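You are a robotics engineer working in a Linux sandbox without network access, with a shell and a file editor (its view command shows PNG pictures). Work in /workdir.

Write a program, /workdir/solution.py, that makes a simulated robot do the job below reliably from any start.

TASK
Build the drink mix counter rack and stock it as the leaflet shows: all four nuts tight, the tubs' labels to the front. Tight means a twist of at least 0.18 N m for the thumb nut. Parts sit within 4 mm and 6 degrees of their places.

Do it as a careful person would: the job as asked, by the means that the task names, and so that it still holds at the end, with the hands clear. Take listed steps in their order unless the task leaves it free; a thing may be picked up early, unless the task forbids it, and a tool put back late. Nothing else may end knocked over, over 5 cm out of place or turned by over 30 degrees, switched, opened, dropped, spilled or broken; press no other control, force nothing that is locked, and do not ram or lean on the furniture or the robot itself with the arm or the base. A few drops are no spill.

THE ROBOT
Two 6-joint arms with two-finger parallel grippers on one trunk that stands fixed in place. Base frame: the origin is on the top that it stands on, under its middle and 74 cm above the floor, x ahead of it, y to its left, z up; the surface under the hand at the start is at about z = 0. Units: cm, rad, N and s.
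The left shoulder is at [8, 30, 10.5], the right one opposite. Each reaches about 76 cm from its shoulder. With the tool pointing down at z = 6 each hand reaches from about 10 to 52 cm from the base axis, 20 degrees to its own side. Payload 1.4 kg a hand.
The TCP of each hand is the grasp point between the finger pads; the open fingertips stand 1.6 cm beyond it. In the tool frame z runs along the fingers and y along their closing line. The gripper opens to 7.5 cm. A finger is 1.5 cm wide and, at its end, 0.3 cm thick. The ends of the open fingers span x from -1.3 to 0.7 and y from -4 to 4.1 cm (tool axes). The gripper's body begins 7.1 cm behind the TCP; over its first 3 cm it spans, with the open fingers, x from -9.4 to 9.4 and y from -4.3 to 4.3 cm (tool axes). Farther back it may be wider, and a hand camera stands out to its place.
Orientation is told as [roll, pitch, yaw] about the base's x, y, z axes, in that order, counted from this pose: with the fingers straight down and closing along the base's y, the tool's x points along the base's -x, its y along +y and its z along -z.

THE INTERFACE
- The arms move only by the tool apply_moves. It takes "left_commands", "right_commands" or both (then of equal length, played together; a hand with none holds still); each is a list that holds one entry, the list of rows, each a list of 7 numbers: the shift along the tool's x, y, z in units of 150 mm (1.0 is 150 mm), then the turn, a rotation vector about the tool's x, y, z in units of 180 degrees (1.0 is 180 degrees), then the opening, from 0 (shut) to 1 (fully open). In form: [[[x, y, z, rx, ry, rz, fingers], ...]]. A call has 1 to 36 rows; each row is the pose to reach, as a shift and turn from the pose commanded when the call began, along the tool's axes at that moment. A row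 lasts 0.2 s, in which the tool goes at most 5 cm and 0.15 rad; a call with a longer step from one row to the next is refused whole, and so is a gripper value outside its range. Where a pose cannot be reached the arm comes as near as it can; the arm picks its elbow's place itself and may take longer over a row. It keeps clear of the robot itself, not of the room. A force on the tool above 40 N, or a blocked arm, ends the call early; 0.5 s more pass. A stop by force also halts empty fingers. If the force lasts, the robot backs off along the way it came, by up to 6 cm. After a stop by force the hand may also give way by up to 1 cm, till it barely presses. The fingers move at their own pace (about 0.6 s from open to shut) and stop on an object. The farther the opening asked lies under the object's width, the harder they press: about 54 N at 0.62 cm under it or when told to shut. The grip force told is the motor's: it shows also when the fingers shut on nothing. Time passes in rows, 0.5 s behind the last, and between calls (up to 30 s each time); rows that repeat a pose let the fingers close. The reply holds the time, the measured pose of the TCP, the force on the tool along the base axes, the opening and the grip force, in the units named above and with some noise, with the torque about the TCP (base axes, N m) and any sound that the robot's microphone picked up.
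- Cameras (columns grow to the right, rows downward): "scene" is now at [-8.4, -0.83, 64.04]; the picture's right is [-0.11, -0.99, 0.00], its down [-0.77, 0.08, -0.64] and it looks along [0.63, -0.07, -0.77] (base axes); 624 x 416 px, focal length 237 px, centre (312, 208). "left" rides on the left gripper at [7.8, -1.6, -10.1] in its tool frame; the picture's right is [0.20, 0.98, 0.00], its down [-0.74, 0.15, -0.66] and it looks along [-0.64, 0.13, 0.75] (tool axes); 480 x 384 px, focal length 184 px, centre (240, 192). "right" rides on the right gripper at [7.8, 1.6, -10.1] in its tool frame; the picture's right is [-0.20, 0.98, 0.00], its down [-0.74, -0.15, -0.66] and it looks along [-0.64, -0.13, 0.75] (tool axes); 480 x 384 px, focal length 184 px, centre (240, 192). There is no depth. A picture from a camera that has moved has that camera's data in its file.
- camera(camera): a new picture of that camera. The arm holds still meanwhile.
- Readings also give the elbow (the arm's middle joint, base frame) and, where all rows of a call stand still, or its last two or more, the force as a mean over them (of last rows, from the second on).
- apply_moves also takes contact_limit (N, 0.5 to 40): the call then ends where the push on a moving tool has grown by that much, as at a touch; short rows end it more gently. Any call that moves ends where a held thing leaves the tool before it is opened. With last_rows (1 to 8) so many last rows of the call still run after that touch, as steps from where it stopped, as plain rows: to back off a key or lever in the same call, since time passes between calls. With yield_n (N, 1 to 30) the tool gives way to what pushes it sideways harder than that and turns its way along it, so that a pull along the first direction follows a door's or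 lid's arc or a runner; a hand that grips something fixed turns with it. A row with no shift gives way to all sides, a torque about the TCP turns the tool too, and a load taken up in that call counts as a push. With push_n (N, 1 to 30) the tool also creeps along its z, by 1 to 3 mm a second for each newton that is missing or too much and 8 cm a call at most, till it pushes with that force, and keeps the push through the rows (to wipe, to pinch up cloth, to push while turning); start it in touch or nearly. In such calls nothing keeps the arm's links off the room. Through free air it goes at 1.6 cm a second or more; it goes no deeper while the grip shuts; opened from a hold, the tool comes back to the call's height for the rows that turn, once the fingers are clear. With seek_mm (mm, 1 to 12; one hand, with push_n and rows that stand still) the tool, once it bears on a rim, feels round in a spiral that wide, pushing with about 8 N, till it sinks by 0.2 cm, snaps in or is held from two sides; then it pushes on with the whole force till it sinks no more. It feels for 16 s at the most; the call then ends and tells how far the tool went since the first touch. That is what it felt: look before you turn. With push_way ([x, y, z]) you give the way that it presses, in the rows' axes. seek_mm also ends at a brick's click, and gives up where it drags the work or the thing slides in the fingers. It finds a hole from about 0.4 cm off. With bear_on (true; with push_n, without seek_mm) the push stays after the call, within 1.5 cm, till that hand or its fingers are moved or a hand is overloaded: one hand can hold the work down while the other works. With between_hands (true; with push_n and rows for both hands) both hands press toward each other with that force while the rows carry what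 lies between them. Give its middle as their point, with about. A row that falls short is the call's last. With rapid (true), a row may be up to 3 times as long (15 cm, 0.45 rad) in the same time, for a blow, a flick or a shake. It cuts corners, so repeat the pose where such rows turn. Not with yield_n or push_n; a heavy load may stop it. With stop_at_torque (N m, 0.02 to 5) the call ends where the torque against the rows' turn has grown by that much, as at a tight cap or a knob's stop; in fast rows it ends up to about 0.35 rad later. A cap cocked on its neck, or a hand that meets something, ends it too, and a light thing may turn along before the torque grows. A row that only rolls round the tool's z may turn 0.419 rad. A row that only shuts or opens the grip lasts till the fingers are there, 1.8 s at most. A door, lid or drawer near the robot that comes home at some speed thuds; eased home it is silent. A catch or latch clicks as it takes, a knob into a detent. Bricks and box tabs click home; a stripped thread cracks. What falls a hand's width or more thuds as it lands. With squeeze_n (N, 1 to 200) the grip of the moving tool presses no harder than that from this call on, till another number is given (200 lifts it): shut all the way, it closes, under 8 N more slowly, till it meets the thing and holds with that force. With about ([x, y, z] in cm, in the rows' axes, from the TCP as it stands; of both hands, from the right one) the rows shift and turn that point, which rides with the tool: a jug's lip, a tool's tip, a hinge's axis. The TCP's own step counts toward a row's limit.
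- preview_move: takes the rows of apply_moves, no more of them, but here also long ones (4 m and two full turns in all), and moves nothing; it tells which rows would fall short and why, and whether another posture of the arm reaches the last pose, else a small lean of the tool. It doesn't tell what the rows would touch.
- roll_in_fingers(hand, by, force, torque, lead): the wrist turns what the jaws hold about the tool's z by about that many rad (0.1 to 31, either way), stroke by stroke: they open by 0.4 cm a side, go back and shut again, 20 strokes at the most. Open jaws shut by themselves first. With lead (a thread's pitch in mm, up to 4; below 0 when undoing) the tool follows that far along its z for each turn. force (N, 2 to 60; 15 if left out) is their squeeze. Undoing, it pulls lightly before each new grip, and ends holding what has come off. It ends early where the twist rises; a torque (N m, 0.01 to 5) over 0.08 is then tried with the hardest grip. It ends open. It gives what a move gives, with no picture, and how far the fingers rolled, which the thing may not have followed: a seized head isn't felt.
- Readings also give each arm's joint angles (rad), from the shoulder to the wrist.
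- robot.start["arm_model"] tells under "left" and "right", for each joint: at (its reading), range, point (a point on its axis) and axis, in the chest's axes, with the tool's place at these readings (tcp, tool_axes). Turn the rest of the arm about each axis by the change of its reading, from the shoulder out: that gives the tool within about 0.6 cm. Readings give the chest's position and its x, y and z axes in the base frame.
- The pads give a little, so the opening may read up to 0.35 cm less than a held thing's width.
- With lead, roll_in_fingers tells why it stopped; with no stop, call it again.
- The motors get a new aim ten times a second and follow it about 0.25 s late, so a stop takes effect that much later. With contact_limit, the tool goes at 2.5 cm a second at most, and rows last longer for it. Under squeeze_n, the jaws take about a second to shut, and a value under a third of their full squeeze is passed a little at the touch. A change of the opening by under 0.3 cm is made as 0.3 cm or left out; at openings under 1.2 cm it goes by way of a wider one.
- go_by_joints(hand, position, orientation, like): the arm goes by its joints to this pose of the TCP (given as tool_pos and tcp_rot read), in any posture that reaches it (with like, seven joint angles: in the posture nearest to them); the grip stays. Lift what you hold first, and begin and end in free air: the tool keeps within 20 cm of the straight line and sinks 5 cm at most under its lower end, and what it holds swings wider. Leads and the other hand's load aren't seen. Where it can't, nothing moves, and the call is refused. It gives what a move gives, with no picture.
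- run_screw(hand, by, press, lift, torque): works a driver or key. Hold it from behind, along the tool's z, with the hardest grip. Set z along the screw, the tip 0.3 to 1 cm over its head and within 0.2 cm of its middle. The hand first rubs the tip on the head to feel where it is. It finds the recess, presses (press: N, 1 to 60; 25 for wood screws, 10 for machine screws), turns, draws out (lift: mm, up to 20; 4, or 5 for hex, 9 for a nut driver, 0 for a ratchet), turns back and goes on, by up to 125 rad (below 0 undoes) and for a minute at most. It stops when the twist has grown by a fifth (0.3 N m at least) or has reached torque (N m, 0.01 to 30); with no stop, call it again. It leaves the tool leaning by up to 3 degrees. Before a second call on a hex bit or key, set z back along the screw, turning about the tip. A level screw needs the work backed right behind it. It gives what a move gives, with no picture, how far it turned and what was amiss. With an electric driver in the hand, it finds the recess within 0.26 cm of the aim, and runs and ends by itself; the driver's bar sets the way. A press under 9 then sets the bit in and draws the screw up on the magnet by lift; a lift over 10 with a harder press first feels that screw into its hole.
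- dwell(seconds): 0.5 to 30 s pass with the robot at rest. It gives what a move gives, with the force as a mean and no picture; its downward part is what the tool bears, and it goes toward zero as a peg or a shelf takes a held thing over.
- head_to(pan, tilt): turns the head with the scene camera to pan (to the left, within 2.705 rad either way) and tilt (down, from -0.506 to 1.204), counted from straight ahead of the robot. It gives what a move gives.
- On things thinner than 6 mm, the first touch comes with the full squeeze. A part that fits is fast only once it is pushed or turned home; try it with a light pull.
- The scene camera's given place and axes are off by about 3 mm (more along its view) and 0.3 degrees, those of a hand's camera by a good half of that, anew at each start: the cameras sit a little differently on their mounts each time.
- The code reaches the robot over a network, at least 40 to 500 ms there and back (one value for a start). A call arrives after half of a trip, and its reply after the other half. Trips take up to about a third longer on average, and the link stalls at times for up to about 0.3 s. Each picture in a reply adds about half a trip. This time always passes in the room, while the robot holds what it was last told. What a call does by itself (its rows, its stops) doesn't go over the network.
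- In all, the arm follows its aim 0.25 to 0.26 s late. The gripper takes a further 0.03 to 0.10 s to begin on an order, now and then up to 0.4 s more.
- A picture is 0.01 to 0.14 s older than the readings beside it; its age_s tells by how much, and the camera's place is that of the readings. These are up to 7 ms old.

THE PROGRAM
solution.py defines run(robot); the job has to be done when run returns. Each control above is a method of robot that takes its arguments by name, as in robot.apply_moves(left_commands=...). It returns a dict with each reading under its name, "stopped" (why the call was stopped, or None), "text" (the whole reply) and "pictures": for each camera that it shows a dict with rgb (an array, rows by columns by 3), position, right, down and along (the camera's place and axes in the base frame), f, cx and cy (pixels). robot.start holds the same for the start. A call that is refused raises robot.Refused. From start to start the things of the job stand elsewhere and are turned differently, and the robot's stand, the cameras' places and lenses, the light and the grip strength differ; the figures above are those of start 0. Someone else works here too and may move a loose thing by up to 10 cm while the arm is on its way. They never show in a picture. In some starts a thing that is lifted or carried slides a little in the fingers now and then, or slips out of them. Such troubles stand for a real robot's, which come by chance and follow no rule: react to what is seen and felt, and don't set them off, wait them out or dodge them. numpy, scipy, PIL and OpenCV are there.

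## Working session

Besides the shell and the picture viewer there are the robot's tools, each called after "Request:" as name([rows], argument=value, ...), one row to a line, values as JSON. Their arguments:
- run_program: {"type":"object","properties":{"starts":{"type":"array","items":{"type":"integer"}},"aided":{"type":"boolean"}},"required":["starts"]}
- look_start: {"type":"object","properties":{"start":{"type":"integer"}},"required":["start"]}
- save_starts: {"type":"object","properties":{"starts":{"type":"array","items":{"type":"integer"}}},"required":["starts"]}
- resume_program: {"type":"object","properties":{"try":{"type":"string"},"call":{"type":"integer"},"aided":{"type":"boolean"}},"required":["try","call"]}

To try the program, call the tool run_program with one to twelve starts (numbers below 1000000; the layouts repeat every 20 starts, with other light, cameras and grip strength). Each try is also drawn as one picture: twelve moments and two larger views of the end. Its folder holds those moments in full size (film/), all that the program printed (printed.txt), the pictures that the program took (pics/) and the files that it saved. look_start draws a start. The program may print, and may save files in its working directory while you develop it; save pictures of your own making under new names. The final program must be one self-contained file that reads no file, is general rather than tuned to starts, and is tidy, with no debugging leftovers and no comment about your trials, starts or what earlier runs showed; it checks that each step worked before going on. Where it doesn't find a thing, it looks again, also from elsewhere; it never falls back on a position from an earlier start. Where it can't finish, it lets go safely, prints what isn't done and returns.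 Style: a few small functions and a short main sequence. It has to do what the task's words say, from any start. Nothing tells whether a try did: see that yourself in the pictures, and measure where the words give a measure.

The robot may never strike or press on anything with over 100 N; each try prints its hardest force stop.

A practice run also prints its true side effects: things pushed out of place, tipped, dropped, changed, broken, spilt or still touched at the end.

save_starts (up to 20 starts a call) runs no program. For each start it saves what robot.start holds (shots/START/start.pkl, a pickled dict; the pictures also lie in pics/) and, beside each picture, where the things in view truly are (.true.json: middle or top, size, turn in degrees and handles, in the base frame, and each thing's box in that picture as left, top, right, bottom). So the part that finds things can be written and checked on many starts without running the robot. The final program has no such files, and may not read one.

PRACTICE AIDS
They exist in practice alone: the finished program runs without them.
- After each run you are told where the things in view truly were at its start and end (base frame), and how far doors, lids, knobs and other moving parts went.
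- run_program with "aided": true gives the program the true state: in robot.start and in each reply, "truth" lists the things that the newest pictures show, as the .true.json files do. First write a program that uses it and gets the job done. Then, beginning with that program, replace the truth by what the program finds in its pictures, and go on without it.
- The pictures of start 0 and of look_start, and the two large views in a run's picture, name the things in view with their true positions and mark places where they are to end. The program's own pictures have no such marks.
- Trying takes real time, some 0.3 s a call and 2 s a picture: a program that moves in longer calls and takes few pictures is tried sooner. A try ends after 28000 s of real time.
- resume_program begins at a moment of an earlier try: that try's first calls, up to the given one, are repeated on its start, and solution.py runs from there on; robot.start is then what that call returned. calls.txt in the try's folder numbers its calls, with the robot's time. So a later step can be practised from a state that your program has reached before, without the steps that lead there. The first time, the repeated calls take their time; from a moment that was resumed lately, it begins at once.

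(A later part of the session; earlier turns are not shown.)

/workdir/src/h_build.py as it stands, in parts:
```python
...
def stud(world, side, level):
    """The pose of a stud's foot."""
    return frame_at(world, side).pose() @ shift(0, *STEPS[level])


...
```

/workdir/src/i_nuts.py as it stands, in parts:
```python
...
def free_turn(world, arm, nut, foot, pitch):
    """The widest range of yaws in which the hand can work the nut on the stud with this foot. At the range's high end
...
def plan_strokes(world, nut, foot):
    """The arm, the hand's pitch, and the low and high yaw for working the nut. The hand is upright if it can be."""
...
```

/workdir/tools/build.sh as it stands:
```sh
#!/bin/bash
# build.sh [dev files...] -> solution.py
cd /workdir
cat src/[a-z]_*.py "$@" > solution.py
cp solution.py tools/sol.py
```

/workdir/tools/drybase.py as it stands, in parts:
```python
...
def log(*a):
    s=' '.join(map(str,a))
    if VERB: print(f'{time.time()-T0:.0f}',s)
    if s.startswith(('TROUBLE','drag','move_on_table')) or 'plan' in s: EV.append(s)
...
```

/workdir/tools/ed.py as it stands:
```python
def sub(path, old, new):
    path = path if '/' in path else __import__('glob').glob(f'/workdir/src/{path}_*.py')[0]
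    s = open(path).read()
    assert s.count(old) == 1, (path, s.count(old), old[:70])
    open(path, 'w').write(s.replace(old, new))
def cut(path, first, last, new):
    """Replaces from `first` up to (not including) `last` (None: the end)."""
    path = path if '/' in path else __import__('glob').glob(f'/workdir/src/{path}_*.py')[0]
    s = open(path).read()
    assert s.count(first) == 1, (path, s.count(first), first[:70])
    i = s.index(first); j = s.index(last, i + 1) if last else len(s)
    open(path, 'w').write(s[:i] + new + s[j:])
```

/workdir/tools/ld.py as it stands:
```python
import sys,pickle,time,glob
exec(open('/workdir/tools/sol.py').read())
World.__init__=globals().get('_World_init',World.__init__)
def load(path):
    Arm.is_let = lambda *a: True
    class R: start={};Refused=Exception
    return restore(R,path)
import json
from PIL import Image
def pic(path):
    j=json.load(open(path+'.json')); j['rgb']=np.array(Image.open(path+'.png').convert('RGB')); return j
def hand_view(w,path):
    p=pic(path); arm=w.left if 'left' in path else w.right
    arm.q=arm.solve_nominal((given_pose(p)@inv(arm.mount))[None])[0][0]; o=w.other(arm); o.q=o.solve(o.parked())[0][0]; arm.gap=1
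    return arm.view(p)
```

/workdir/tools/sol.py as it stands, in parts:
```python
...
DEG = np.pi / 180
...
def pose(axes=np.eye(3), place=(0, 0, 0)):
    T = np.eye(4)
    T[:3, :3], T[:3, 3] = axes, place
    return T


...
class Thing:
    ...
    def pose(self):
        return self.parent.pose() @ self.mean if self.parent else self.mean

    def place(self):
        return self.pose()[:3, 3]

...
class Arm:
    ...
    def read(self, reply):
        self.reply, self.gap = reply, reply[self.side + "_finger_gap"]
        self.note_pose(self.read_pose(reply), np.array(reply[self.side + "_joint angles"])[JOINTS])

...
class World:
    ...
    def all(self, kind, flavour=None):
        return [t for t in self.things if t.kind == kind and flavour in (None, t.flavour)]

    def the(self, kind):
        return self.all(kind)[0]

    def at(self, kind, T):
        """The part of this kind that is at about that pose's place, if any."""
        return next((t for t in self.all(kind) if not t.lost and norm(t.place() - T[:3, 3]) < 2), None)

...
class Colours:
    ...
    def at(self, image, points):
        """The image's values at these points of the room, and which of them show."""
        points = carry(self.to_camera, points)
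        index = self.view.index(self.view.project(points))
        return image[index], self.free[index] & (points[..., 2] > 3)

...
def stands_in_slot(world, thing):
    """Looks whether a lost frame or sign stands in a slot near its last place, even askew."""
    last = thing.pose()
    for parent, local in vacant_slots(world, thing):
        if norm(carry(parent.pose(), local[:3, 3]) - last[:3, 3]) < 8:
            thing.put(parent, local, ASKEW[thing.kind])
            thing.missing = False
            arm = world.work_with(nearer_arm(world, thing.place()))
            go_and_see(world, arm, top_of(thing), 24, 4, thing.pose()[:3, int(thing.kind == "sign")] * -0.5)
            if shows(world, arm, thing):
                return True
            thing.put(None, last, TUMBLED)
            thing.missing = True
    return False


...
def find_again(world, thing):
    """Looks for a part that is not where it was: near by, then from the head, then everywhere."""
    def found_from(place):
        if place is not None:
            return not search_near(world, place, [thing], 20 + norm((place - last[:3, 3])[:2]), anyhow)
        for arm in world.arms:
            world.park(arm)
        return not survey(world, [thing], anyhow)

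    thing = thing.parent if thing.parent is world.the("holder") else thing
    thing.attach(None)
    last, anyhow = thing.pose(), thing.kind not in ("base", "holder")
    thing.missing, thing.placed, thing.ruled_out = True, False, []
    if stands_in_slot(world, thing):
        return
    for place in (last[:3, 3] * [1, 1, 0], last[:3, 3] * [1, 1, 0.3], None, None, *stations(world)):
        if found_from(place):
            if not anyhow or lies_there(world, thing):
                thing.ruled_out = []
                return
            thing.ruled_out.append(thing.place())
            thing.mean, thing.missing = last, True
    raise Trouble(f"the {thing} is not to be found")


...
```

```bash
cd /workdir && cat > /tmp/e2.py <<'E'
exec(open('tools/ed.py').read())
sub('f','''    last, anyhow = thing.pose(), thing.kind not in ("base", "holder")
''','''    last = thing.pose()
    anyhow = last[2, 3] > 1 or world.troubles > 3 if thing.kind == "shelf" else thing.kind not in ("base", "holder")
''')
E
python3 /tmp/e2.py; tools/build.sh dev/dev.py dev/x10.py; cat > /tmp/t7.py <<'E'
exec(open('/workdir/tools/ld.py').read())
w=load('runs/048_start213/state_fail.pkl')
w.troubles=0
for side in (1,-1):
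    foot=stud(w,side,'upper')[:3,3]; nut=w.at('nut',stud(w,side,'upper')) or w.all('nut')[0]; a,p,l,h=plan_strokes(w,nut,foot); print(a.side,p/DEG,l/DEG,h/DEG)
E
python3 /tmp/t7.py; cat dev/x10.py; cat tools/final.sh
```

```text
right 0.0 116.17519430216254 166.17519430216254
left 0.0 -153.2862937573258 -113.2862937573258


_World_init = World.__init__
def _init(self, robot):
    _World_init(self, Spy(robot))
World.__init__ = _init
_attempt = attempt
def attempt(world, step, *a):
    log("STEP", step.__name__, *a)
    r = _attempt(world, step, *a)
    name = step.__name__ + "".join(map(str, a))
    if r: checkpoint(world, "fail")
    elif name in ("look_around", "set_base", "fit_shelfupper", "fit_nut-1upper", "fit_sign", "check_rack"): checkpoint(world, step.__name__)
    return r
#!/bin/bash
cd /workdir
cat src/[a-z]_*.py | grep -v '^ *log(' > solution.py
python3 -c "compile(open('solution.py').read(),'s','exec')"; grep -n "log(\|traceback" solution.py | grep -v "np.log\|of log"; awk 'length>120' solution.py; wc -l solution.py
```

```bash
cd /workdir && cat > dev/x14.py <<'E'


_plan_strokes = plan_strokes
def plan_strokes(world, nut, foot):
    if foot[2] > 9 and world.troubles == 0:
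        pitch = (-6 if foot[1] < world.the("base").place()[1] else -12) * DEG
        plan = max([(arm, pitch, *free_turn(world, arm, nut, foot, pitch)) for arm in world.arms], key=lambda p: p[3] - p[2])
        log("   plan forced", plan[0].side, round(pitch / DEG), round((plan[3] - plan[2]) / DEG))
        if plan[3] - plan[2] > 33 * DEG:
            return plan
    return _plan_strokes(world, nut, foot)
E
tools/build.sh dev/dev.py dev/x10.py; (seq 0 19 | SEED=5 timeout 500 xargs -P 2 -I{} python3 tools/drybase.py {}) 2>&1 | cut -c1-150 | head -30; cat tools/dryall.sh
```

```text
1 cpu 8 rows 111s [21. -6.] -101 semDD 60 11.0 3.1 0 True
0 cpu 12 rows 151s [19. -0.] -89 semmmmD 70 13.0 3.6 0 True
2 cpu 13 rows 187s [20.  2.] -90 semmmmDD 60 17.0 1.8 0 True
missing ['lemon tub']
3 cpu 12 rows 147s [20. -1.] -91 semmmmD 60 7.0 3.1 0 True
4 cpu 10 rows 140s [21. -6.] -99 semmmD 60 11.0 2.6 0 True
5 cpu 15 rows 222s [24. -8.] -100 semmmmDDD 60 9.0 1.9 0 True
6 cpu 10 rows 119s [21.  5.] -89 semmmD 60 18.0 3.3 0 True
7 cpu 10 rows 130s [20.  1.] -90 semmmD 70 13.0 3.2 0 True
8 cpu 10 rows 149s [21. -6.] -100 semmmmD 60 13.0 1.5 0 True
9 cpu 9 rows 133s [19.  0.] -90 semmmD 70 8.0 3.3 0 True
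10 cpu 11 rows 118s [21.  5.] -90 semDD 60 21.0 3.3 0 True
11 cpu 10 rows 145s [22. -5.] -100 semmmmD 60 15.0 4.2 0 True
12 cpu 9 rows 106s [21. -3.] -90 semmD 60 10.0 4.7 0 True
13 cpu 15 rows 166s [23.  6.] -89 semmmDD 60 20.0 3.8 0 True
missing ['lemon tub']
14 cpu 12 rows 148s [19. -0.] -90 semmmmD 70 7.0 2.8 0 True
16 cpu 9 rows 107s [21. -0.] -91 semmD 60 13.0 3.4 0 True
15 cpu 13 rows 160s [20. -3.] -90 semmmmD 60 9.0 2.7 0 True
17 cpu 11 rows 159s [19. -0.] -91 semmmmD 70 8.0 1.9 0 True
18 cpu 11 rows 130s [21. -3.] -90 semmDD 60 7.0 4.7 0 True
19 cpu 10 rows 129s [21.  1.] -90 semmmD 60 16.0 3.8 0 True
#!/bin/bash
cd /workdir; export OMP_NUM_THREADS=1 OPENBLAS_NUM_THREADS=1
echo ${@:-$(seq 0 19)} | tr ' ' '\n' | xargs -P 2 -I{} sh -c 'timeout 280 python3 tools/dry.py {} 2>&1 | grep -v ^checkpoint | tail -n 8 | grep -v "^missing" | cut -c1-220'
```

```bash
cd /workdir && cp -r src /tmp/src_049 && tools/build.sh dev/dev.py dev/x10.py dev/x14.py && python3 -c "compile(open('solution.py').read(),'s','exec')"
```

```text
(no output)
```

Request:
run_program(starts=[312,313,304,306,307,309,314,317,318,319,301,316], aided=true)

```text
start 312: the program ran to its end; ended at 1987 s after 1076 calls; force stops 0; side effects: none; picture: runs/049_start312/film.png
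truly, at the start (base frame, cm): counter rack base middle [25.2, -8.6, 1.3], turned -156.0 degrees; side frame middle [43.0, 21.0, 10.7], turned -89.0 degrees; side frame middle [43.2, 15.8, 10.7], turned -89.0 degrees; header sign middle [42.9, 26.2, 4.6], turned 1.0 degrees; small shelf middle [32.2, -28.1, 0.9], turned -3.0 degrees; orange drink mix tub middle [47.8, 5.6, 3.1], turned -67.0 degrees; orange drink mix tub middle [47.1, -18.8, 3.1], turned -51.0 degrees; orange drink mix tub middle [50.0, -26.4, 3.1], turned -106.0 degrees; small shelf middle [26.7, -38.9, 0.9], turned 8.0 degrees; lemon drink mix tub middle [49.2, -2.4, 3.1], turned 81.0 degrees; lemon drink mix tub middle [47.0, -11.1, 3.1], turned -100.0 degrees; lemon drink mix tub middle [53.0, -34.0, 3.1], turned -54.0 degrees; thumb nut middle [17.2, 19.9, 0.8], turned -120.0 degrees; thumb nut middle [23.6, 20.0, 0.8], turned -75.0 degrees; thumb nut middle [34.7, 9.1, 0.8], turned -92.0 degrees; thumb nut middle [17.9, 9.1, 0.8], turned -64.0 degrees
truly, at the end (base frame, cm): counter rack base middle [21.0, 4.1, 1.3], turned -90.0 degrees; side frame middle [21.3, 14.8, 10.7], turned -90.0 degrees; side frame middle [21.2, -6.6, 10.7], turned -90.0 degrees; header sign middle [28.9, 4.2, 20.0], turned -90.0 degrees; small shelf middle [16.5, 4.1, 5.5], turned 90.0 degrees; orange drink mix tub middle [16.3, 4.2, 8.1], turned -91.0 degrees; orange drink mix tub middle [16.6, 9.2, 8.1], turned -90.0 degrees; orange drink mix tub middle [16.6, -1.3, 8.1], turned -91.0 degrees; small shelf middle [23.8, 4.0, 12.1], turned 90.0 degrees; lemon drink mix tub middle [23.8, 9.7, 14.7], turned -89.0 degrees; lemon drink mix tub middle [23.7, 4.1, 14.7], turned -90.0 degrees; lemon drink mix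 tub middle [23.8, -1.2, 14.7], turned -93.0 degrees; thumb nut middle [16.5, 14.8, 5.7], turned -156.0 degrees; thumb nut middle [23.8, -6.6, 12.3], turned -147.0 degrees; thumb nut middle [16.4, -6.6, 5.7], turned 151.0 degrees; thumb nut middle [23.9, 14.8, 12.3], turned 1.0 degrees
checkpoint look_around 40 118.2
checkpoint set_base 151 300.0
checkpoint fit_shelf 303 544.1
checkpoint fit_nut 724 1371.8
checkpoint fit_sign 783 1431.1
A trouble in stock: the lemon tub does not sit right.
A trouble in stock: the fingers do not get round the lemon tub.
checkpoint check_rack 1076 1986.5

start 313: the program ran to its end; ended at 1547 s after 738 calls; force stops 0; side effects: none; picture: runs/049_start313/film.png
truly, at the start (base frame, cm): counter rack base middle [23.9, 3.2, 1.3], turned 7.0 degrees; side frame middle [41.9, 30.8, 10.7], turned -98.0 degrees; side frame middle [41.1, 25.6, 10.7], turned -98.0 degrees; header sign middle [42.6, 35.9, 4.6], turned -8.0 degrees; small shelf middle [18.6, -14.7, 0.9], turned -10.0 degrees; orange drink mix tub middle [45.9, 14.4, 3.1], turned -80.0 degrees; orange drink mix tub middle [41.4, -15.1, 3.1], turned -95.0 degrees; orange drink mix tub middle [50.6, -13.6, 3.1], turned -94.0 degrees; small shelf middle [27.2, -27.7, 0.9], turned -12.0 degrees; lemon drink mix tub middle [49.2, 6.3, 3.1], turned -134.0 degrees; lemon drink mix tub middle [48.4, -4.5, 3.1], turned -69.0 degrees; lemon drink mix tub middle [49.7, -23.9, 3.1], turned -26.0 degrees; thumb nut middle [20.3, 35.6, 0.8], turned -101.0 degrees; thumb nut middle [16.8, 19.7, 0.8], turned -111.0 degrees; thumb nut middle [30.3, 18.9, 0.8], turned -77.0 degrees; thumb nut middle [24.1, 19.5, 0.8], turned -77.0 degrees
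truly, at the end (base frame, cm): 
checkpoint look_around 39 113.2
A trouble in set_base: the left arm was stopped on its way: stopped in row 17 (left hand): the held thing left the tool; the commanded pose is now the measured one.
checkpoint set_base 163 365.7
checkpoint fit_shelf 317 626.6
A trouble in fit_nut: the left hand was stopped: out of reach.
A trouble in fit_nut: the nut has been moved.
A trouble in fit_nut: the nut has been moved.
A trouble in fit_nut: the nut has been moved.
A trouble in fit_nut: the nut has been moved.
A trouble in fit_nut: the nut has been moved.
A trouble in fit_nut: the nut has been moved.
A trouble in fit_nut: the nut has been moved.
checkpoint fail 736 1532.8
Stopped, as the nut has been moved. Not done: the upper left nut, the sign, lemon tub 1, lemon tub 2, lemon tub 3, orange tub 1, orange tub 2, orange tub 3, the last check.

start 304: the program ran to its end; ended at 2842 s after 1395 calls; force stops 0; side effects: none; picture: runs/049_start304/film.png
truly, at the start (base frame, cm): counter rack base middle [23.3, -13.6, 1.3], turned -88.0 degrees; side frame middle [36.3, 14.1, 10.7], turned -98.0 degrees; side frame middle [35.5, 8.9, 10.7], turned -98.0 degrees; header sign middle [37.0, 19.2, 4.6], turned -8.0 degrees; small shelf middle [26.0, -33.2, 0.9], turned -2.0 degrees; orange drink mix tub middle [41.9, 1.2, 3.1], turned -76.0 degrees; orange drink mix tub middle [43.3, -24.6, 3.1], turned -71.0 degrees; orange drink mix tub middle [43.0, -32.8, 3.1], turned -88.0 degrees; small shelf middle [28.8, -41.7, 0.9], turned -1.0 degrees; lemon drink mix tub middle [40.0, -9.3, 3.1], turned -128.0 degrees; lemon drink mix tub middle [46.5, -16.7, 3.1], turned -91.0 degrees; lemon drink mix tub middle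 [45.9, -42.7, 3.1], turned 150.0 degrees; thumb nut middle [14.2, 17.5, 0.8], turned -146.0 degrees; thumb nut middle [12.9, 8.7, 0.8], turned -61.0 degrees; thumb nut middle [21.1, 9.8, 0.8], turned -106.0 degrees; thumb nut middle [18.7, 2.6, 0.8], turned -77.0 degrees
truly, at the end (base frame, cm): counter rack base middle [18.3, -3.9, 1.3], turned -99.0 degrees; side frame middle [20.2, 6.6, 10.7], turned -99.0 degrees; side frame middle [16.9, -14.5, 10.7], turned -99.0 degrees; header sign middle [26.1, -5.1, 20.0], turned -99.0 degrees; small shelf middle [21.1, -4.4, 12.1], turned 81.0 degrees; orange drink mix tub middle [14.7, 1.9, 8.1], turned -100.0 degrees; orange drink mix tub middle [13.7, -3.1, 8.1], turned -98.0 degrees; orange drink mix tub middle [13.0, -8.8, 8.1], turned -99.0 degrees; small shelf middle [13.7, -3.3, 5.5], turned 81.0 degrees; lemon drink mix tub middle [21.1, -4.2, 14.7], turned -99.0 degrees; lemon drink mix tub middle [21.8, 1.1, 14.7], turned -97.0 degrees; lemon drink mix tub middle [20.4, -9.8, 14.7], turned -102.0 degrees; thumb nut middle [15.5, 7.3, 5.7], turned 161.0 degrees; thumb nut middle [12.2, -13.8, 5.7], turned -108.0 degrees; thumb nut middle [22.8, 6.2, 12.3], turned 110.0 degrees; thumb nut middle [19.5, -14.9, 12.3], turned -133.0 degrees
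checkpoint look_around 42 139.4
A trouble in set_base: the nut has been moved.
checkpoint set_base 235 508.1
checkpoint fit_shelf 399 831.9
checkpoint fit_nut 877 1833.0
checkpoint fit_sign 938 1920.1
A trouble in stock: the lemon tub has been moved.
A trouble in stock: the lemon tub does not sit right.
A trouble in stock: the orange tub does not sit right.
A trouble in stock: the orange tub does not sit right.
checkpoint check_rack 1395 2841.0

start 306: the program ran to its end; ended at 2153 s after 1026 calls; force stops 0; side effects: none; picture: runs/049_start306/film.png
truly, at the start (base frame, cm): counter rack base middle [33.3, 3.3, 1.3], turned -91.0 degrees; side frame middle [40.0, 30.6, 10.7], turned -99.0 degrees; side frame middle [39.2, 25.5, 10.7], turned -99.0 degrees; header sign middle [40.8, 35.8, 4.6], turned -9.0 degrees; small shelf middle [23.7, -14.7, 0.9], turned -4.0 degrees; orange drink mix tub middle [48.8, 15.3, 3.1], turned -55.0 degrees; orange drink mix tub middle [48.7, -9.1, 3.1], turned -21.0 degrees; orange drink mix tub middle [42.6, -20.1, 3.1], turned -88.0 degrees; small shelf middle [34.2, -29.1, 0.9], turned 6.0 degrees; lemon drink mix tub middle [49.5, 7.0, 3.1], turned -137.0 degrees; lemon drink mix tub middle [47.4, -0.2, 3.1], turned -81.0 degrees; lemon drink mix tub middle [55.7, -23.6, 3.1], turned -84.0 degrees; thumb nut middle [24.0, 39.2, 0.8], turned 31.0 degrees; thumb nut middle [12.8, 21.9, 0.8], turned -78.0 degrees; thumb nut middle [19.9, 12.9, 0.8], turned -62.0 degrees; thumb nut middle [13.3, 6.5, 0.8], turned 49.0 degrees
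truly, at the end (base frame, cm): counter rack base middle [19.9, 4.2, 1.3], turned -90.0 degrees; side frame middle [20.1, 14.9, 10.7], turned -90.0 degrees; side frame middle [20.1, -6.5, 10.7], turned -90.0 degrees; header sign middle [27.7, 4.4, 20.0], turned -90.0 degrees; small shelf middle [22.7, 4.1, 12.1], turned -90.0 degrees; orange drink mix tub middle [15.2, 4.3, 8.1], turned -90.0 degrees; orange drink mix tub middle [15.4, 9.8, 8.1], turned -89.0 degrees; orange drink mix tub middle [15.5, -1.3, 8.1], turned -89.0 degrees; small shelf middle [15.3, 4.2, 5.5], turned 91.0 degrees; lemon drink mix tub middle [22.7, 9.5, 14.7], turned -92.0 degrees; lemon drink mix tub middle [22.7, 4.3, 14.7], turned -89.0 degrees; lemon drink mix tub middle [22.8, -1.1, 14.7], turned -90.0 degrees; thumb nut middle [15.3, 14.9, 5.7], turned -102.0 degrees; thumb nut middle [22.7, 14.9, 12.3], turned -15.0 degrees; thumb nut middle [22.7, -6.5, 12.3], turned 122.0 degrees; thumb nut middle [15.3, -6.5, 5.7], turned -176.0 degrees
checkpoint look_around 40 122.8
checkpoint set_base 110 258.2
checkpoint fit_shelf 277 553.1
checkpoint fit_nut 718 1515.0
checkpoint fit_sign 765 1582.4
A trouble in stock: the lemon tub does not sit right.
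checkpoint check_rack 1026 2152.0

start 307: the program ran to its end; ended at 2567 s after 1343 calls; force stops 0; side effects: none; picture: runs/049_start307/film.png
truly, at the start (base frame, cm): counter rack base middle [28.5, -14.0, 1.3], turned -86.0 degrees; side frame middle [42.6, 10.2, 10.7], turned -91.0 degrees; side frame middle [42.5, 5.0, 10.7], turned -91.0 degrees; header sign middle [42.6, 15.4, 4.6], turned -1.0 degrees; small shelf middle [28.5, -32.5, 0.9], turned 2.0 degrees; orange drink mix tub middle [49.7, -1.5, 3.1], turned -66.0 degrees; orange drink mix tub middle [45.2, -24.1, 3.1], turned 2.0 degrees; orange drink mix tub middle [48.2, -32.5, 3.1], turned -12.0 degrees; small shelf middle [32.5, -43.1, 0.9], turned -7.0 degrees; lemon drink mix tub middle [44.6, -8.8, 3.1], turned 42.0 degrees; lemon drink mix tub middle [45.6, -16.7, 3.1], turned -60.0 degrees; lemon drink mix tub middle [56.6, -42.1, 3.1], turned 64.0 degrees; thumb nut middle [34.5, 26.6, 0.8], turned 50.0 degrees; thumb nut middle [24.1, 14.9, 0.8], turned -101.0 degrees; thumb nut middle [18.4, 3.5, 0.8], turned -72.0 degrees; thumb nut middle [27.9, 2.3, 0.8], turned -78.0 degrees
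truly, at the end (base frame, cm): counter rack base middle [20.7, -1.7, 1.3], turned -91.0 degrees; side frame middle [21.0, 9.0, 10.7], turned -91.0 degrees; side frame middle [20.9, -12.3, 10.7], turned -91.0 degrees; header sign middle [28.5, -1.6, 20.0], turned -90.0 degrees; small shelf middle [16.1, -1.7, 5.5], turned 90.0 degrees; orange drink mix tub middle [16.1, -1.6, 8.1], turned -92.0 degrees; orange drink mix tub middle [16.2, -7.2, 8.1], turned -92.0 degrees; orange drink mix tub middle [16.1, 3.6, 8.1], turned -91.0 degrees; small shelf middle [23.6, -1.8, 12.1], turned 89.0 degrees; lemon drink mix tub middle [23.5, -7.1, 14.7], turned -92.0 degrees; lemon drink mix tub middle [23.5, -1.8, 14.7], turned -92.0 degrees; lemon drink mix tub middle [23.5, 3.6, 14.7], turned -91.0 degrees; thumb nut middle [23.6, 9.0, 12.3], turned -156.0 degrees; thumb nut middle [16.2, 9.0, 5.7], turned 113.0 degrees; thumb nut middle [16.1, -12.3, 5.7], turned -37.0 degrees; thumb nut middle [23.5, -12.4, 12.3], turned -22.0 degrees
checkpoint look_around 39 127.7
A trouble in set_base: the base does not get to its place.
checkpoint set_base 384 701.3
checkpoint fit_shelf 553 993.6
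checkpoint fit_nut 997 1894.3
checkpoint fit_sign 1041 1951.0
A trouble in stock: the fingers do not get round the orange tub.
checkpoint check_rack 1343 2566.6

start 309: the program ran to its end; ended at 2048 s after 1104 calls; force stops 0; side effects: none; picture: runs/049_start309/film.png
truly, at the start (base frame, cm): counter rack base middle [28.6, -8.6, 1.3], turned -88.0 degrees; side frame middle [41.8, 16.3, 10.7], turned -92.0 degrees; side frame middle [41.6, 11.1, 10.7], turned -92.0 degrees; header sign middle [42.0, 21.5, 4.6], turned -2.0 degrees; small shelf middle [31.3, -27.0, 0.9], turned 0.0 degrees; orange drink mix tub middle [43.5, 4.3, 3.1], turned -48.0 degrees; orange drink mix tub middle [44.4, -18.6, 3.1], turned -43.0 degrees; orange drink mix tub middle [50.1, -26.3, 3.1], turned -102.0 degrees; small shelf middle [29.1, -37.0, 0.9], turned -2.0 degrees; lemon drink mix tub middle [48.7, -3.5, 3.1], turned 23.0 degrees; lemon drink mix tub middle [49.1, -10.6, 3.1], turned -73.0 degrees; lemon drink mix tub middle [48.4, -37.8, 3.1], turned -73.0 degrees; thumb nut middle [19.4, 18.0, 0.8], turned -83.0 degrees; thumb nut middle [14.6, 10.7, 0.8], turned -64.0 degrees; thumb nut middle [28.0, 12.7, 0.8], turned -79.0 degrees; thumb nut middle [19.9, 10.8, 0.8], turned -68.0 degrees
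truly, at the end (base frame, cm): counter rack base middle [18.7, 0.3, 1.3], turned -90.0 degrees; side frame middle [18.9, 10.9, 10.7], turned -90.0 degrees; side frame middle [19.0, -10.4, 10.7], turned -90.0 degrees; header sign middle [26.6, 0.3, 20.0], turned -90.0 degrees; small shelf middle [21.5, 0.2, 12.1], turned 90.0 degrees; orange drink mix tub middle [14.3, 0.5, 8.1], turned -91.0 degrees; orange drink mix tub middle [14.2, 5.6, 8.1], turned -89.0 degrees; orange drink mix tub middle [14.2, -5.3, 8.1], turned -90.0 degrees; small shelf middle [14.2, 0.2, 5.5], turned 91.0 degrees; lemon drink mix tub middle [21.6, 5.7, 14.7], turned -88.0 degrees; lemon drink mix tub middle [21.7, 0.5, 14.7], turned -88.0 degrees; lemon drink mix tub middle [21.7, -5.0, 14.7], turned -92.0 degrees; thumb nut middle [14.1, 10.9, 5.7], turned 81.0 degrees; thumb nut middle [21.5, 10.9, 12.3], turned 26.0 degrees; thumb nut middle [21.6, -10.4, 12.3], turned -34.0 degrees; thumb nut middle [14.2, -10.4, 5.7], turned 56.0 degrees
checkpoint look_around 40 128.3
checkpoint set_base 130 278.9
checkpoint fit_shelf 286 523.7
checkpoint fit_nut 684 1338.6
checkpoint fit_sign 734 1395.1
A trouble in stock: the fingers do not get round the lemon tub.
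A trouble in stock: the lemon tub does not go down into its pocket.
checkpoint check_rack 1104 2047.8

start 314: the program ran to its end; ended at 2155 s after 1235 calls; force stops 0; side effects: none; picture: runs/049_start314/film.png
truly, at the start (base frame, cm): counter rack base middle [29.1, -18.4, 1.3], turned -97.0 degrees; side frame middle [42.0, 9.1, 10.7], turned -99.0 degrees; side frame middle [41.1, 4.0, 10.7], turned -99.0 degrees; header sign middle [42.8, 14.2, 4.6], turned -9.0 degrees; small shelf middle [31.2, -37.2, 0.9], turned 2.0 degrees; orange drink mix tub middle [50.8, -5.8, 3.1], turned -13.0 degrees; orange drink mix tub middle [46.5, -29.0, 3.1], turned -13.0 degrees; orange drink mix tub middle [50.4, -36.3, 3.1], turned -110.0 degrees; small shelf middle [27.8, -47.5, 0.9], turned 2.0 degrees; lemon drink mix tub middle [48.8, -14.3, 3.1], turned -116.0 degrees; lemon drink mix tub middle [49.1, -22.3, 3.1], turned -90.0 degrees; thumb nut middle [23.1, 17.3, 0.8], turned -21.0 degrees; thumb nut middle [17.8, 11.5, 0.8], turned -56.0 degrees; thumb nut middle [15.3, 0.5, 0.8], turned -62.0 degrees; thumb nut middle [25.7, 1.5, 0.8], turned -105.0 degrees; green spray bottle middle [28.9, 48.2, 5.9], turned -90.0 degrees
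truly, at the end (base frame, cm): counter rack base middle [20.2, 1.5, 1.3], turned -89.0 degrees; side frame middle [20.3, 12.2, 10.7], turned -89.0 degrees; side frame middle [20.7, -9.2, 10.7], turned -89.0 degrees; header sign middle [28.1, 1.8, 20.0], turned -89.0 degrees; small shelf middle [15.7, 1.5, 5.5], turned 91.0 degrees; orange drink mix tub middle [15.8, -3.9, 8.1], turned -88.0 degrees; orange drink mix tub middle [15.7, 6.9, 8.1], turned -89.0 degrees; orange drink mix tub middle [15.6, 1.3, 8.1], turned -91.0 degrees; small shelf middle [23.1, 1.6, 12.1], turned 91.0 degrees; lemon drink mix tub middle [23.0, 1.6, 14.7], turned -86.0 degrees; lemon drink mix tub middle [23.3, -3.9, 14.7], turned -93.0 degrees; lemon drink mix tub middle [23.1, 6.8, 14.7], turned -90.0 degrees; thumb nut middle [22.9, 12.3, 12.3], turned -55.0 degrees; thumb nut middle [15.5, 12.1, 5.7], turned -71.0 degrees; thumb nut middle [23.3, -9.1, 12.3], turned -123.0 degrees; thumb nut middle [15.9, -9.2, 5.7], turned -13.0 degrees
checkpoint look_around 40 123.4
checkpoint set_base 156 315.8
checkpoint fit_shelf 331 583.7
A trouble in fit_nut: the nut has been moved.
A trouble in fit_nut: the nut does not go in.
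checkpoint fit_nut 891 1581.4
checkpoint fit_sign 941 1638.0
checkpoint check_rack 1235 2154.4

start 317: the program ran to its end; ended at 2415 s after 1155 calls; force stops 0; side effects: none; picture: runs/049_start317/film.png
truly, at the start (base frame, cm): counter rack base middle [29.8, -18.6, 1.3], turned -86.0 degrees; side frame middle [41.3, 7.7, 10.7], turned -101.0 degrees; side frame middle [40.3, 2.6, 10.7], turned -101.0 degrees; header sign middle [42.3, 12.8, 4.6], turned -11.0 degrees; small shelf middle [26.6, -39.3, 0.9], turned 1.0 degrees; orange drink mix tub middle [46.4, -6.4, 3.1], turned -62.0 degrees; orange drink mix tub middle [49.4, -29.2, 3.1], turned -41.0 degrees; orange drink mix tub middle [44.0, -39.6, 3.1], turned -90.0 degrees; small shelf middle [32.7, -49.7, 0.9], turned -3.0 degrees; lemon drink mix tub middle [48.0, -14.0, 3.1], turned -130.0 degrees; lemon drink mix tub middle [46.2, -21.5, 3.1], turned -65.0 degrees; lemon drink mix tub middle [52.7, -49.7, 3.1], turned 10.0 degrees; thumb nut middle [15.4, 14.5, 0.8], turned -80.0 degrees; thumb nut middle [23.1, 9.0, 0.8], turned -121.0 degrees; thumb nut middle [16.2, -9.3, 0.8], turned -96.0 degrees; thumb nut middle [22.8, 0.3, 0.8], turned -17.0 degrees
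truly, at the end (base frame, cm): counter rack base middle [18.4, 0.2, 1.3], turned -90.0 degrees; side frame middle [18.5, 10.8, 10.7], turned -90.0 degrees; side frame middle [18.7, -10.5, 10.7], turned -89.0 degrees; header sign middle [26.2, 0.4, 20.0], turned -90.0 degrees; small shelf middle [21.3, 0.1, 12.1], turned 90.0 degrees; orange drink mix tub middle [14.0, -5.2, 8.1], turned -89.0 degrees; orange drink mix tub middle [13.8, 5.2, 8.1], turned -87.0 degrees; orange drink mix tub middle [13.9, 0.3, 8.1], turned -89.0 degrees; small shelf middle [13.8, 0.0, 5.5], turned 91.0 degrees; lemon drink mix tub middle [21.2, 0.0, 14.7], turned -90.0 degrees; lemon drink mix tub middle [21.3, -5.3, 14.7], turned -91.0 degrees; lemon drink mix tub middle [21.2, 5.7, 14.7], turned -90.0 degrees; thumb nut middle [21.1, 10.9, 12.3], turned -109.0 degrees; thumb nut middle [13.7, 10.8, 5.7], turned 165.0 degrees; thumb nut middle [21.3, -10.5, 12.3], turned 145.0 degrees; thumb nut middle [13.9, -10.6, 5.7], turned 174.0 degrees
checkpoint look_around 38 125.9
checkpoint set_base 150 344.8
checkpoint fit_shelf 342 692.4
checkpoint fit_nut 821 1714.8
checkpoint fit_sign 871 1785.4
checkpoint check_rack 1155 2414.6

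start 318: the program ran to its end; ended at 1627 s after 705 calls; force stops 0; side effects: none; picture: runs/049_start318/film.png
truly, at the start (base frame, cm): counter rack base middle [28.2, -8.1, 1.3], turned -84.0 degrees; side frame middle [41.9, 20.1, 10.7], turned -103.0 degrees; side frame middle [40.7, 15.0, 10.7], turned -103.0 degrees; header sign middle [43.0, 25.2, 4.6], turned -13.0 degrees; small shelf middle [29.2, -27.9, 0.9], turned 2.0 degrees; orange drink mix tub middle [43.3, 6.4, 3.1], turned -85.0 degrees; orange drink mix tub middle [47.9, -19.0, 3.1], turned -35.0 degrees; orange drink mix tub middle [51.4, -30.7, 3.1], turned -88.0 degrees; small shelf middle [33.5, -37.8, 0.9], turned 4.0 degrees; lemon drink mix tub middle [49.1, -4.0, 3.1], turned -102.0 degrees; lemon drink mix tub middle [51.7, -12.2, 3.1], turned -87.0 degrees; lemon drink mix tub middle [62.0, -35.9, 3.1], turned 39.0 degrees; thumb nut middle [25.2, 27.3, 0.8], turned -118.0 degrees; thumb nut middle [20.9, 20.8, 0.8], turned -52.0 degrees; thumb nut middle [20.5, 10.1, 0.8], turned -66.0 degrees; thumb nut middle [13.7, -4.1, 0.8], turned -125.0 degrees
truly, at the end (base frame, cm): counter rack base middle [21.0, -1.2, 1.3], turned -90.0 degrees; side frame middle [21.2, 9.5, 10.7], turned -90.0 degrees; side frame middle [21.3, -11.8, 10.7], turned -90.0 degrees; header sign middle [43.0, 25.2, 4.6], turned -13.0 degrees; small shelf middle [23.8, -1.2, 12.1], turned 90.0 degrees; orange drink mix tub middle [43.3, 6.4, 3.1], turned -85.0 degrees; orange drink mix tub middle [47.9, -19.0, 3.1], turned -35.0 degrees; orange drink mix tub middle [51.4, -30.7, 3.1], turned -88.0 degrees; small shelf middle [16.5, -1.2, 5.5], turned 90.0 degrees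; lemon drink mix tub middle [49.1, -4.0, 3.1], turned -102.0 degrees; lemon drink mix tub middle [51.7, -12.2, 3.1], turned -87.0 degrees; lemon drink mix tub middle [62.0, -35.9, 3.1], turned 39.0 degrees; thumb nut middle [16.4, 9.5, 5.7], turned -172.0 degrees; thumb nut middle [24.0, 21.1, 0.8], turned 103.0 degrees; thumb nut middle [16.5, -11.8, 5.7], turned -170.0 degrees; thumb nut middle [23.9, -11.8, 12.3], turned 58.0 degrees
checkpoint look_around 40 130.3
checkpoint set_base 106 261.8
A trouble in fit_shelf: the shelf has been moved.
checkpoint fit_shelf 262 563.2
A trouble in fit_nut: the left arm was stopped on its way: stopped in row 7 (left hand): the held thing left the tool; the commanded pose is now the measured one.
A trouble in fit_nut: the nut has been moved.
A trouble in fit_nut: the left arm was stopped on its way: stopped in row 7 (left hand): the held thing left the tool; the commanded pose is now the measured one.
A trouble in fit_nut: the nut has been moved.
A trouble in fit_nut: the fingers do not get round the nut.
A trouble in fit_nut: the left arm was stopped on its way: stopped in row 4 (left hand): the held thing left the tool; the commanded pose is now the measured one.
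A trouble in fit_nut: the nut has been moved.
A trouble in fit_nut: the nut has been moved.
A trouble in fit_nut: the fingers do not get round the nut.
checkpoint fail 702 1613.0
Stopped, as the fingers do not get round the nut. Not done: the upper left nut, the sign, lemon tub 1, lemon tub 2, lemon tub 3, orange tub 1, orange tub 2, orange tub 3, the last check.

start 319: the program ran to its end; ended at 2291 s after 1089 calls; force stops 0; side effects: none; picture: runs/049_start319/film.png
truly, at the start (base frame, cm): counter rack base middle [24.0, -7.0, 1.3], turned -168.0 degrees; side frame middle [40.8, 20.4, 10.7], turned -120.0 degrees; side frame middle [38.2, 15.9, 10.7], turned -120.0 degrees; header sign middle [43.4, 24.9, 4.6], turned -30.0 degrees; small shelf middle [30.8, -28.8, 0.9], turned 11.0 degrees; orange drink mix tub middle [48.8, 3.7, 3.1], turned -76.0 degrees; orange drink mix tub middle [44.7, -19.1, 3.1], turned -21.0 degrees; orange drink mix tub middle [49.0, -30.8, 3.1], turned -115.0 degrees; small shelf middle [29.6, -39.7, 0.9], turned -176.0 degrees; lemon drink mix tub middle [49.1, -4.2, 3.1], turned 176.0 degrees; lemon drink mix tub middle [46.1, -11.1, 3.1], turned -74.0 degrees; lemon drink mix tub middle [58.0, -40.9, 3.1], turned 55.0 degrees; thumb nut middle [14.7, 14.4, 0.8], turned 171.0 degrees; thumb nut middle [22.2, 21.9, 0.8], turned -85.0 degrees; thumb nut middle [22.1, 16.2, 0.8], turned -118.0 degrees; thumb nut middle [17.3, 9.5, 0.8], turned -79.0 degrees
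truly, at the end (base frame, cm): counter rack base middle [21.6, -1.8, 1.3], turned -93.0 degrees; side frame middle [22.4, 8.8, 10.7], turned -93.0 degrees; side frame middle [21.2, -12.5, 10.7], turned -93.0 degrees; header sign middle [29.4, -2.1, 20.0], turned -93.0 degrees; small shelf middle [17.0, -1.6, 5.5], turned 87.0 degrees; orange drink mix tub middle [16.8, -7.1, 8.1], turned -95.0 degrees; orange drink mix tub middle [17.4, 3.8, 8.1], turned -93.0 degrees; orange drink mix tub middle [17.1, -1.7, 8.1], turned -94.0 degrees; small shelf middle [24.4, -2.0, 12.1], turned -94.0 degrees; lemon drink mix tub middle [24.0, -7.5, 14.7], turned -94.0 degrees; lemon drink mix tub middle [24.4, -2.1, 14.7], turned -94.0 degrees; lemon drink mix tub middle [24.8, 3.3, 14.7], turned -96.0 degrees; thumb nut middle [16.4, -12.2, 5.7], turned -160.0 degrees; thumb nut middle [25.0, 8.7, 12.3], turned 22.0 degrees; thumb nut middle [17.6, 9.1, 5.7], turned 20.0 degrees; thumb nut middle [23.8, -12.6, 12.3], turned 117.0 degrees
checkpoint look_around 40 137.8
checkpoint set_base 142 342.9
checkpoint fit_shelf 309 644.4
checkpoint fit_nut 778 1619.1
checkpoint fit_sign 824 1681.4
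checkpoint check_rack 1089 2290.2

start 301: the program ran to its end; ended at 2132 s after 1097 calls; force stops 0; side effects: none; picture: runs/049_start301/film.png
truly, at the start (base frame, cm): counter rack base middle [32.7, -8.0, 1.3], turned -90.0 degrees; side frame middle [40.7, 16.3, 10.7], turned -93.0 degrees; side frame middle [40.4, 11.1, 10.7], turned -93.0 degrees; header sign middle [41.0, 21.5, 4.6], turned -3.0 degrees; small shelf middle [30.5, -31.2, 0.9], turned 180.0 degrees; orange drink mix tub middle [47.9, 3.6, 3.1], turned -64.0 degrees; orange drink mix tub middle [49.4, -20.2, 3.1], turned -22.0 degrees; orange drink mix tub middle [50.4, -27.5, 3.1], turned -32.0 degrees; small shelf middle [31.8, -40.3, 0.9], turned 1.0 degrees; lemon drink mix tub middle [48.8, -4.5, 3.1], turned -130.0 degrees; lemon drink mix tub middle [48.6, -12.4, 3.1], turned -82.0 degrees; lemon drink mix tub middle [58.1, -32.2, 3.1], turned 16.0 degrees; thumb nut middle [11.8, 22.2, 0.8], turned -57.0 degrees; thumb nut middle [19.5, 21.7, 0.8], turned 104.0 degrees; thumb nut middle [26.6, 13.5, 0.8], turned -74.0 degrees; thumb nut middle [11.2, -0.6, 0.8], turned -172.0 degrees
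truly, at the end (base frame, cm): counter rack base middle [19.3, -3.5, 1.3], turned -91.0 degrees; side frame middle [19.6, 7.2, 10.7], turned -91.0 degrees; side frame middle [19.4, -14.2, 10.7], turned -91.0 degrees; header sign middle [27.1, -3.5, 20.0], turned -91.0 degrees; small shelf middle [22.1, -3.6, 12.1], turned -91.0 degrees; orange drink mix tub middle [14.7, -3.5, 8.1], turned -90.0 degrees; orange drink mix tub middle [14.8, 1.8, 8.1], turned -93.0 degrees; orange drink mix tub middle [14.6, -9.0, 8.1], turned -94.0 degrees; small shelf middle [14.7, -3.4, 5.5], turned 89.0 degrees; lemon drink mix tub middle [22.1, -9.0, 14.7], turned -92.0 degrees; lemon drink mix tub middle [22.0, -3.6, 14.7], turned -90.0 degrees; lemon drink mix tub middle [22.1, 1.8, 14.7], turned -89.0 degrees; thumb nut middle [22.2, 7.1, 12.3], turned 124.0 degrees; thumb nut middle [14.8, 7.2, 5.7], turned -37.0 degrees; thumb nut middle [22.0, -14.2, 12.3], turned 15.0 degrees; thumb nut middle [14.6, -14.1, 5.7], turned -52.0 degrees
checkpoint look_around 40 124.6
checkpoint set_base 114 254.1
checkpoint fit_shelf 312 572.4
checkpoint fit_nut 763 1503.7
checkpoint fit_sign 808 1563.4
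A trouble in stock: the orange tub has been moved.
checkpoint check_rack 1097 2131.3

start 316: the program ran to its end; ended at 2022 s after 1052 calls; force stops 0; side effects: none; picture: runs/049_start316/film.png
truly, at the start (base frame, cm): counter rack base middle [31.7, -9.0, 1.3], turned -91.0 degrees; side frame middle [43.3, 17.8, 10.7], turned -86.0 degrees; side frame middle [43.7, 12.6, 10.7], turned -86.0 degrees; header sign middle [42.9, 23.0, 4.6], turned 4.0 degrees; small shelf middle [31.5, -27.9, 0.9], turned 1.0 degrees; orange drink mix tub middle [49.7, 3.5, 3.1], turned -69.0 degrees; orange drink mix tub middle [48.1, -19.3, 3.1], turned -31.0 degrees; orange drink mix tub middle [48.4, -28.0, 3.1], turned -110.0 degrees; small shelf middle [30.2, -36.1, 0.9], turned 3.0 degrees; lemon drink mix tub middle [50.2, -4.4, 3.1], turned -137.0 degrees; lemon drink mix tub middle [46.2, -12.2, 3.1], turned -80.0 degrees; lemon drink mix tub middle [53.5, -38.1, 3.1], turned 30.0 degrees; thumb nut middle [18.3, 22.5, 0.8], turned -81.0 degrees; thumb nut middle [14.1, 11.5, 0.8], turned -80.0 degrees; thumb nut middle [28.3, 18.6, 0.8], turned -78.0 degrees; thumb nut middle [24.9, 10.4, 0.8], turned -111.0 degrees
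truly, at the end (base frame, cm): counter rack base middle [20.3, 3.6, 1.3], turned -90.0 degrees; side frame middle [20.5, 14.3, 10.7], turned -90.0 degrees; side frame middle [20.5, -7.1, 10.7], turned -90.0 degrees; header sign middle [28.1, 3.7, 20.0], turned -90.0 degrees; small shelf middle [23.0, 3.5, 12.1], turned 90.0 degrees; orange drink mix tub middle [15.5, 3.5, 8.1], turned -91.0 degrees; orange drink mix tub middle [15.7, 9.2, 8.1], turned -89.0 degrees; orange drink mix tub middle [15.7, -1.7, 8.1], turned -91.0 degrees; small shelf middle [15.7, 3.7, 5.5], turned 89.0 degrees; lemon drink mix tub middle [23.1, -1.8, 14.7], turned -91.0 degrees; lemon drink mix tub middle [23.1, 3.6, 14.7], turned -89.0 degrees; lemon drink mix tub middle [23.0, 8.9, 14.7], turned -91.0 degrees; thumb nut middle [15.7, 14.3, 5.7], turned -115.0 degrees; thumb nut middle [23.1, -7.1, 12.3], turned 85.0 degrees; thumb nut middle [23.1, 14.3, 12.3], turned 172.0 degrees; thumb nut middle [15.7, -7.1, 5.7], turned -70.0 degrees
checkpoint look_around 40 121.4
A trouble in set_base: the nut has been moved.
checkpoint set_base 136 300.1
checkpoint fit_shelf 308 574.3
checkpoint fit_nut 742 1437.7
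checkpoint fit_sign 787 1496.4
checkpoint check_rack 1052 2022.1
```

```bash
cd /workdir; cat tools/tr.sh; grep -n "STEP fit_nut -1 upper" runs/049_start313/dev.txt; awk '/STEP fit_nut -1 upper/{f=1} f' runs/049_start313/dev.txt | cut -c1-230 | head -70
```

```text
#!/bin/bash
# tr.sh RUN... : troubles, drops, finds
for r in "$@"; do echo "== $r"; grep -h "STEP\|TROUBLE\|\] find_again\|DROPPED\|make_room" /workdir/runs/$r/dev.txt | awk '/STEP/{s=$0; next} {if(s){print s; s=""} print}' | sed 's/stopped in row.*left the tool.*/SLIP/; s/the .* arm was stopped on its way: the held thing left the tool (on purpose)/(drop)/' | grep -v "(drop)" | cut -c1-${W:-120} | tr -s ' '; done
469:[654 1301s] STEP fit_nut -1 upper
[654 1301s] STEP fit_nut -1 upper
[654 1301s] set_nut -1 upper
[654 1301s]    plan inf staging 10.59 ('left', array([26.  , 31.34,  1.5 ]), 180)
[654 1301s] move_on_table nut@[29.34 25.87  1.54] left
[656 1326s] close_in left nut@[29.34 25.87  1.54]
[660 1336s] search nut@[29.34 25.87  1.54] 2
[660 1336s]   -> True
[661 1336s]   o147 left d0.04,0.16 fit 431/462 nut:63:0.86 nut[0.24 0.05 0.  ] y-60 t178.7/180 base[0.02 0.1  0.04] y-0 t0.2/0
[663 1340s]   o148 left d0.02,0.08 fit 314/314 nut:63:0.86 nut[ 0.25  0.04 -0.  ] y-61 t179.2/180 base[0.02 0.1  0.04] y-0 t0.2/0
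[668 1346s]   o149 left d0.03,0.02 fit 243/268 nut:40:0.85 nut[0.25 0.05 0.13] y-61 t179.2/180 base[0.02 0.1  0.04] y-0 t0.2/0
[668 1346s] carry_over left nut@[29.56 25.85  3.88]
[670 1351s]   o150 left d0.02,0.07 fit 212/212 nut:40:0.72 nut[0.37 0.16 0.01] y-60 t179.4/180 base[0.02 0.1  0.04] y-0 t0.2/0
[672 1354s] let_go left nut@[26.04 31.45  1.53]
[674 1358s] search_near True
[676 1360s]   o151 left d0.05,0.17 fit 207/207  
[676 1360s] search nut@[26.   31.41  1.44]
[676 1360s]   -> True
[677 1360s]    plan inf staging 9.94 ('left', array([26.  , 25.34,  1.6 ]), 104)
[677 1360s] move_on_table nut@[25.91 31.26  1.61] left
[677 1360s] close_in left nut@[25.91 31.26  1.61]
[681 1383s] search nut@[25.91 31.26  1.61] 2
[681 1383s]   -> True
[682 1383s]   o152 left d0.02,0.18 fit 656/742 base:86:0.47 nut:61:0.95 nut[ 0.47  0.12 -0.05] y-60 t177.1/179 base[0.02 0.09 0.04] y-0 t0.2/0
[683 1386s]   CALL apply_moves {} None [0.2, -1.4, 0.7] [0.0, 0.02, 0.05] 3.78 {}
[683 1386s]   TEXT left hand out of reach, approached as far as the arm can: row 3 (row 3: the arm would meet the robot's body; short by 0.7 cm and 0.035 rad)
[683 1386s] TROUBLE fit_nut the left hand was stopped: out of reach 
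[683 1386s] recover
[684 1388s] set_nut -1 upper
[685 1388s]    plan inf staging 7.17 ('left', array([ 18.  , -12.66,   1.6 ]), 104)
[685 1388s] move_on_table nut@[26.04 31.33  1.5 ] left
[685 1388s] close_in left nut@[26.04 31.33  1.5 ]
[689 1413s] search nut@[26.04 31.33  1.5 ] 2
[689 1413s]   -> True
[690 1413s]   o153 left d0.02,0.14 fit 213/342 base:104:0.40 nut:43:1.00 nut[ 0.34  0.23 -0.05] y-34 t0.0/179 base[0.02 0.1  0.04] y-0 t0.2/0
[690 1413s] TROUBLE fit_nut the nut has been moved 
[690 1413s] recover
[691 1416s] set_nut -1 upper
[691 1416s]    plan 1.5 ('left', 0)
[691 1416s] close_in left nut@[25.94 31.43 -0.  ]
[694 1421s] search nut@[25.94 31.43 -0.  ] 2
[694 1421s]   -> True
[695 1421s]   o154 left d0.02,0.07 fit 240/260 nut:46:0.85 nut[0.36 0.11 0.1 ] y-37 t31.0/179 base[0.01 0.1  0.04] y-0 t0.2/0
[695 1421s] TROUBLE fit_nut the nut has been moved 
[695 1421s] recover
[695 1421s] set_nut -1 upper
[695 1421s]    plan 2.16 ('left', 30)
[695 1421s] close_in left nut@[25.82 31.67  0.25]
[698 1426s] search nut@[25.82 31.67  0.25] 2
[698 1426s]   -> True
[699 1426s]   o155 left d0.01,0.02 fit 220/274 nut:63:0.78 nut[ 0.37  0.22 -0.03] y-167 t178.6/179 base[0.01 0.1  0.04] y-0 t0.2/0
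[699 1426s] TROUBLE fit_nut the nut has been moved 
[699 1426s] recover
[699 1426s] set_nut -1 upper
[699 1426s]    plan inf staging 10.91 ('left', array([26.  , 25.34,  1.5 ]), 180)
[699 1426s] move_on_table nut@[25.98 31.4   1.52] left
[699 1426s] close_in left nut@[25.98 31.4   1.52]
[703 1450s] search nut@[25.98 31.4   1.52] 2
[703 1450s]   -> True
[704 1450s]   o156 left d0.04,0.21 fit 407/511 base:80:0.46 nut:53:0.85 nut[0.23 0.26 0.1 ] y-167 t174.7/179 base[0.01 0.1  0.04] y-0 t0.2/0
[706 1454s]   o157 left d0.03,0.13 fit 281/335 base:54:0.41 nut:62:0.76 nut[0.24 0.24 0.16] y-167 t175.1/179 base[0.01 0.1  0.04] y-0 t0.2/0
[710 1459s]   o158 left d0.02,0.08 fit 257/316 base:59:0.42 nut:40:0.75 nut[0.32 0.19 0.14] y-165 t177.2/179 base[0.01 0.1  0.04] y-0 t0.2/0
[710 1459s] carry_over left nut@[25.89 31.38  3.99]
[712 1465s]   o159 left d0.05,0.16 fit 250/250 nut:41:0.78 nut[ 0.23  0.11 -0.02] y-165 t179.2/178 base[0.01 0.1  0.04] y-0 t0.2/0
[714 1468s] let_go left nut@[26.07 25.36  1.49]
[716 1471s] search_near True
[718 1473s]   o160 left d0.01,0.04 fit 351/351  
[718 1473s] search nut@[26.02 25.34  1.5 ]
[718 1473s]   -> True
[718 1473s]    plan inf staging 6.8 ('left', array([ 18.  , -12.66,   1.6 ]), 104)
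[718 1473s] move_on_table nut@[26.   25.32  1.51] left
```

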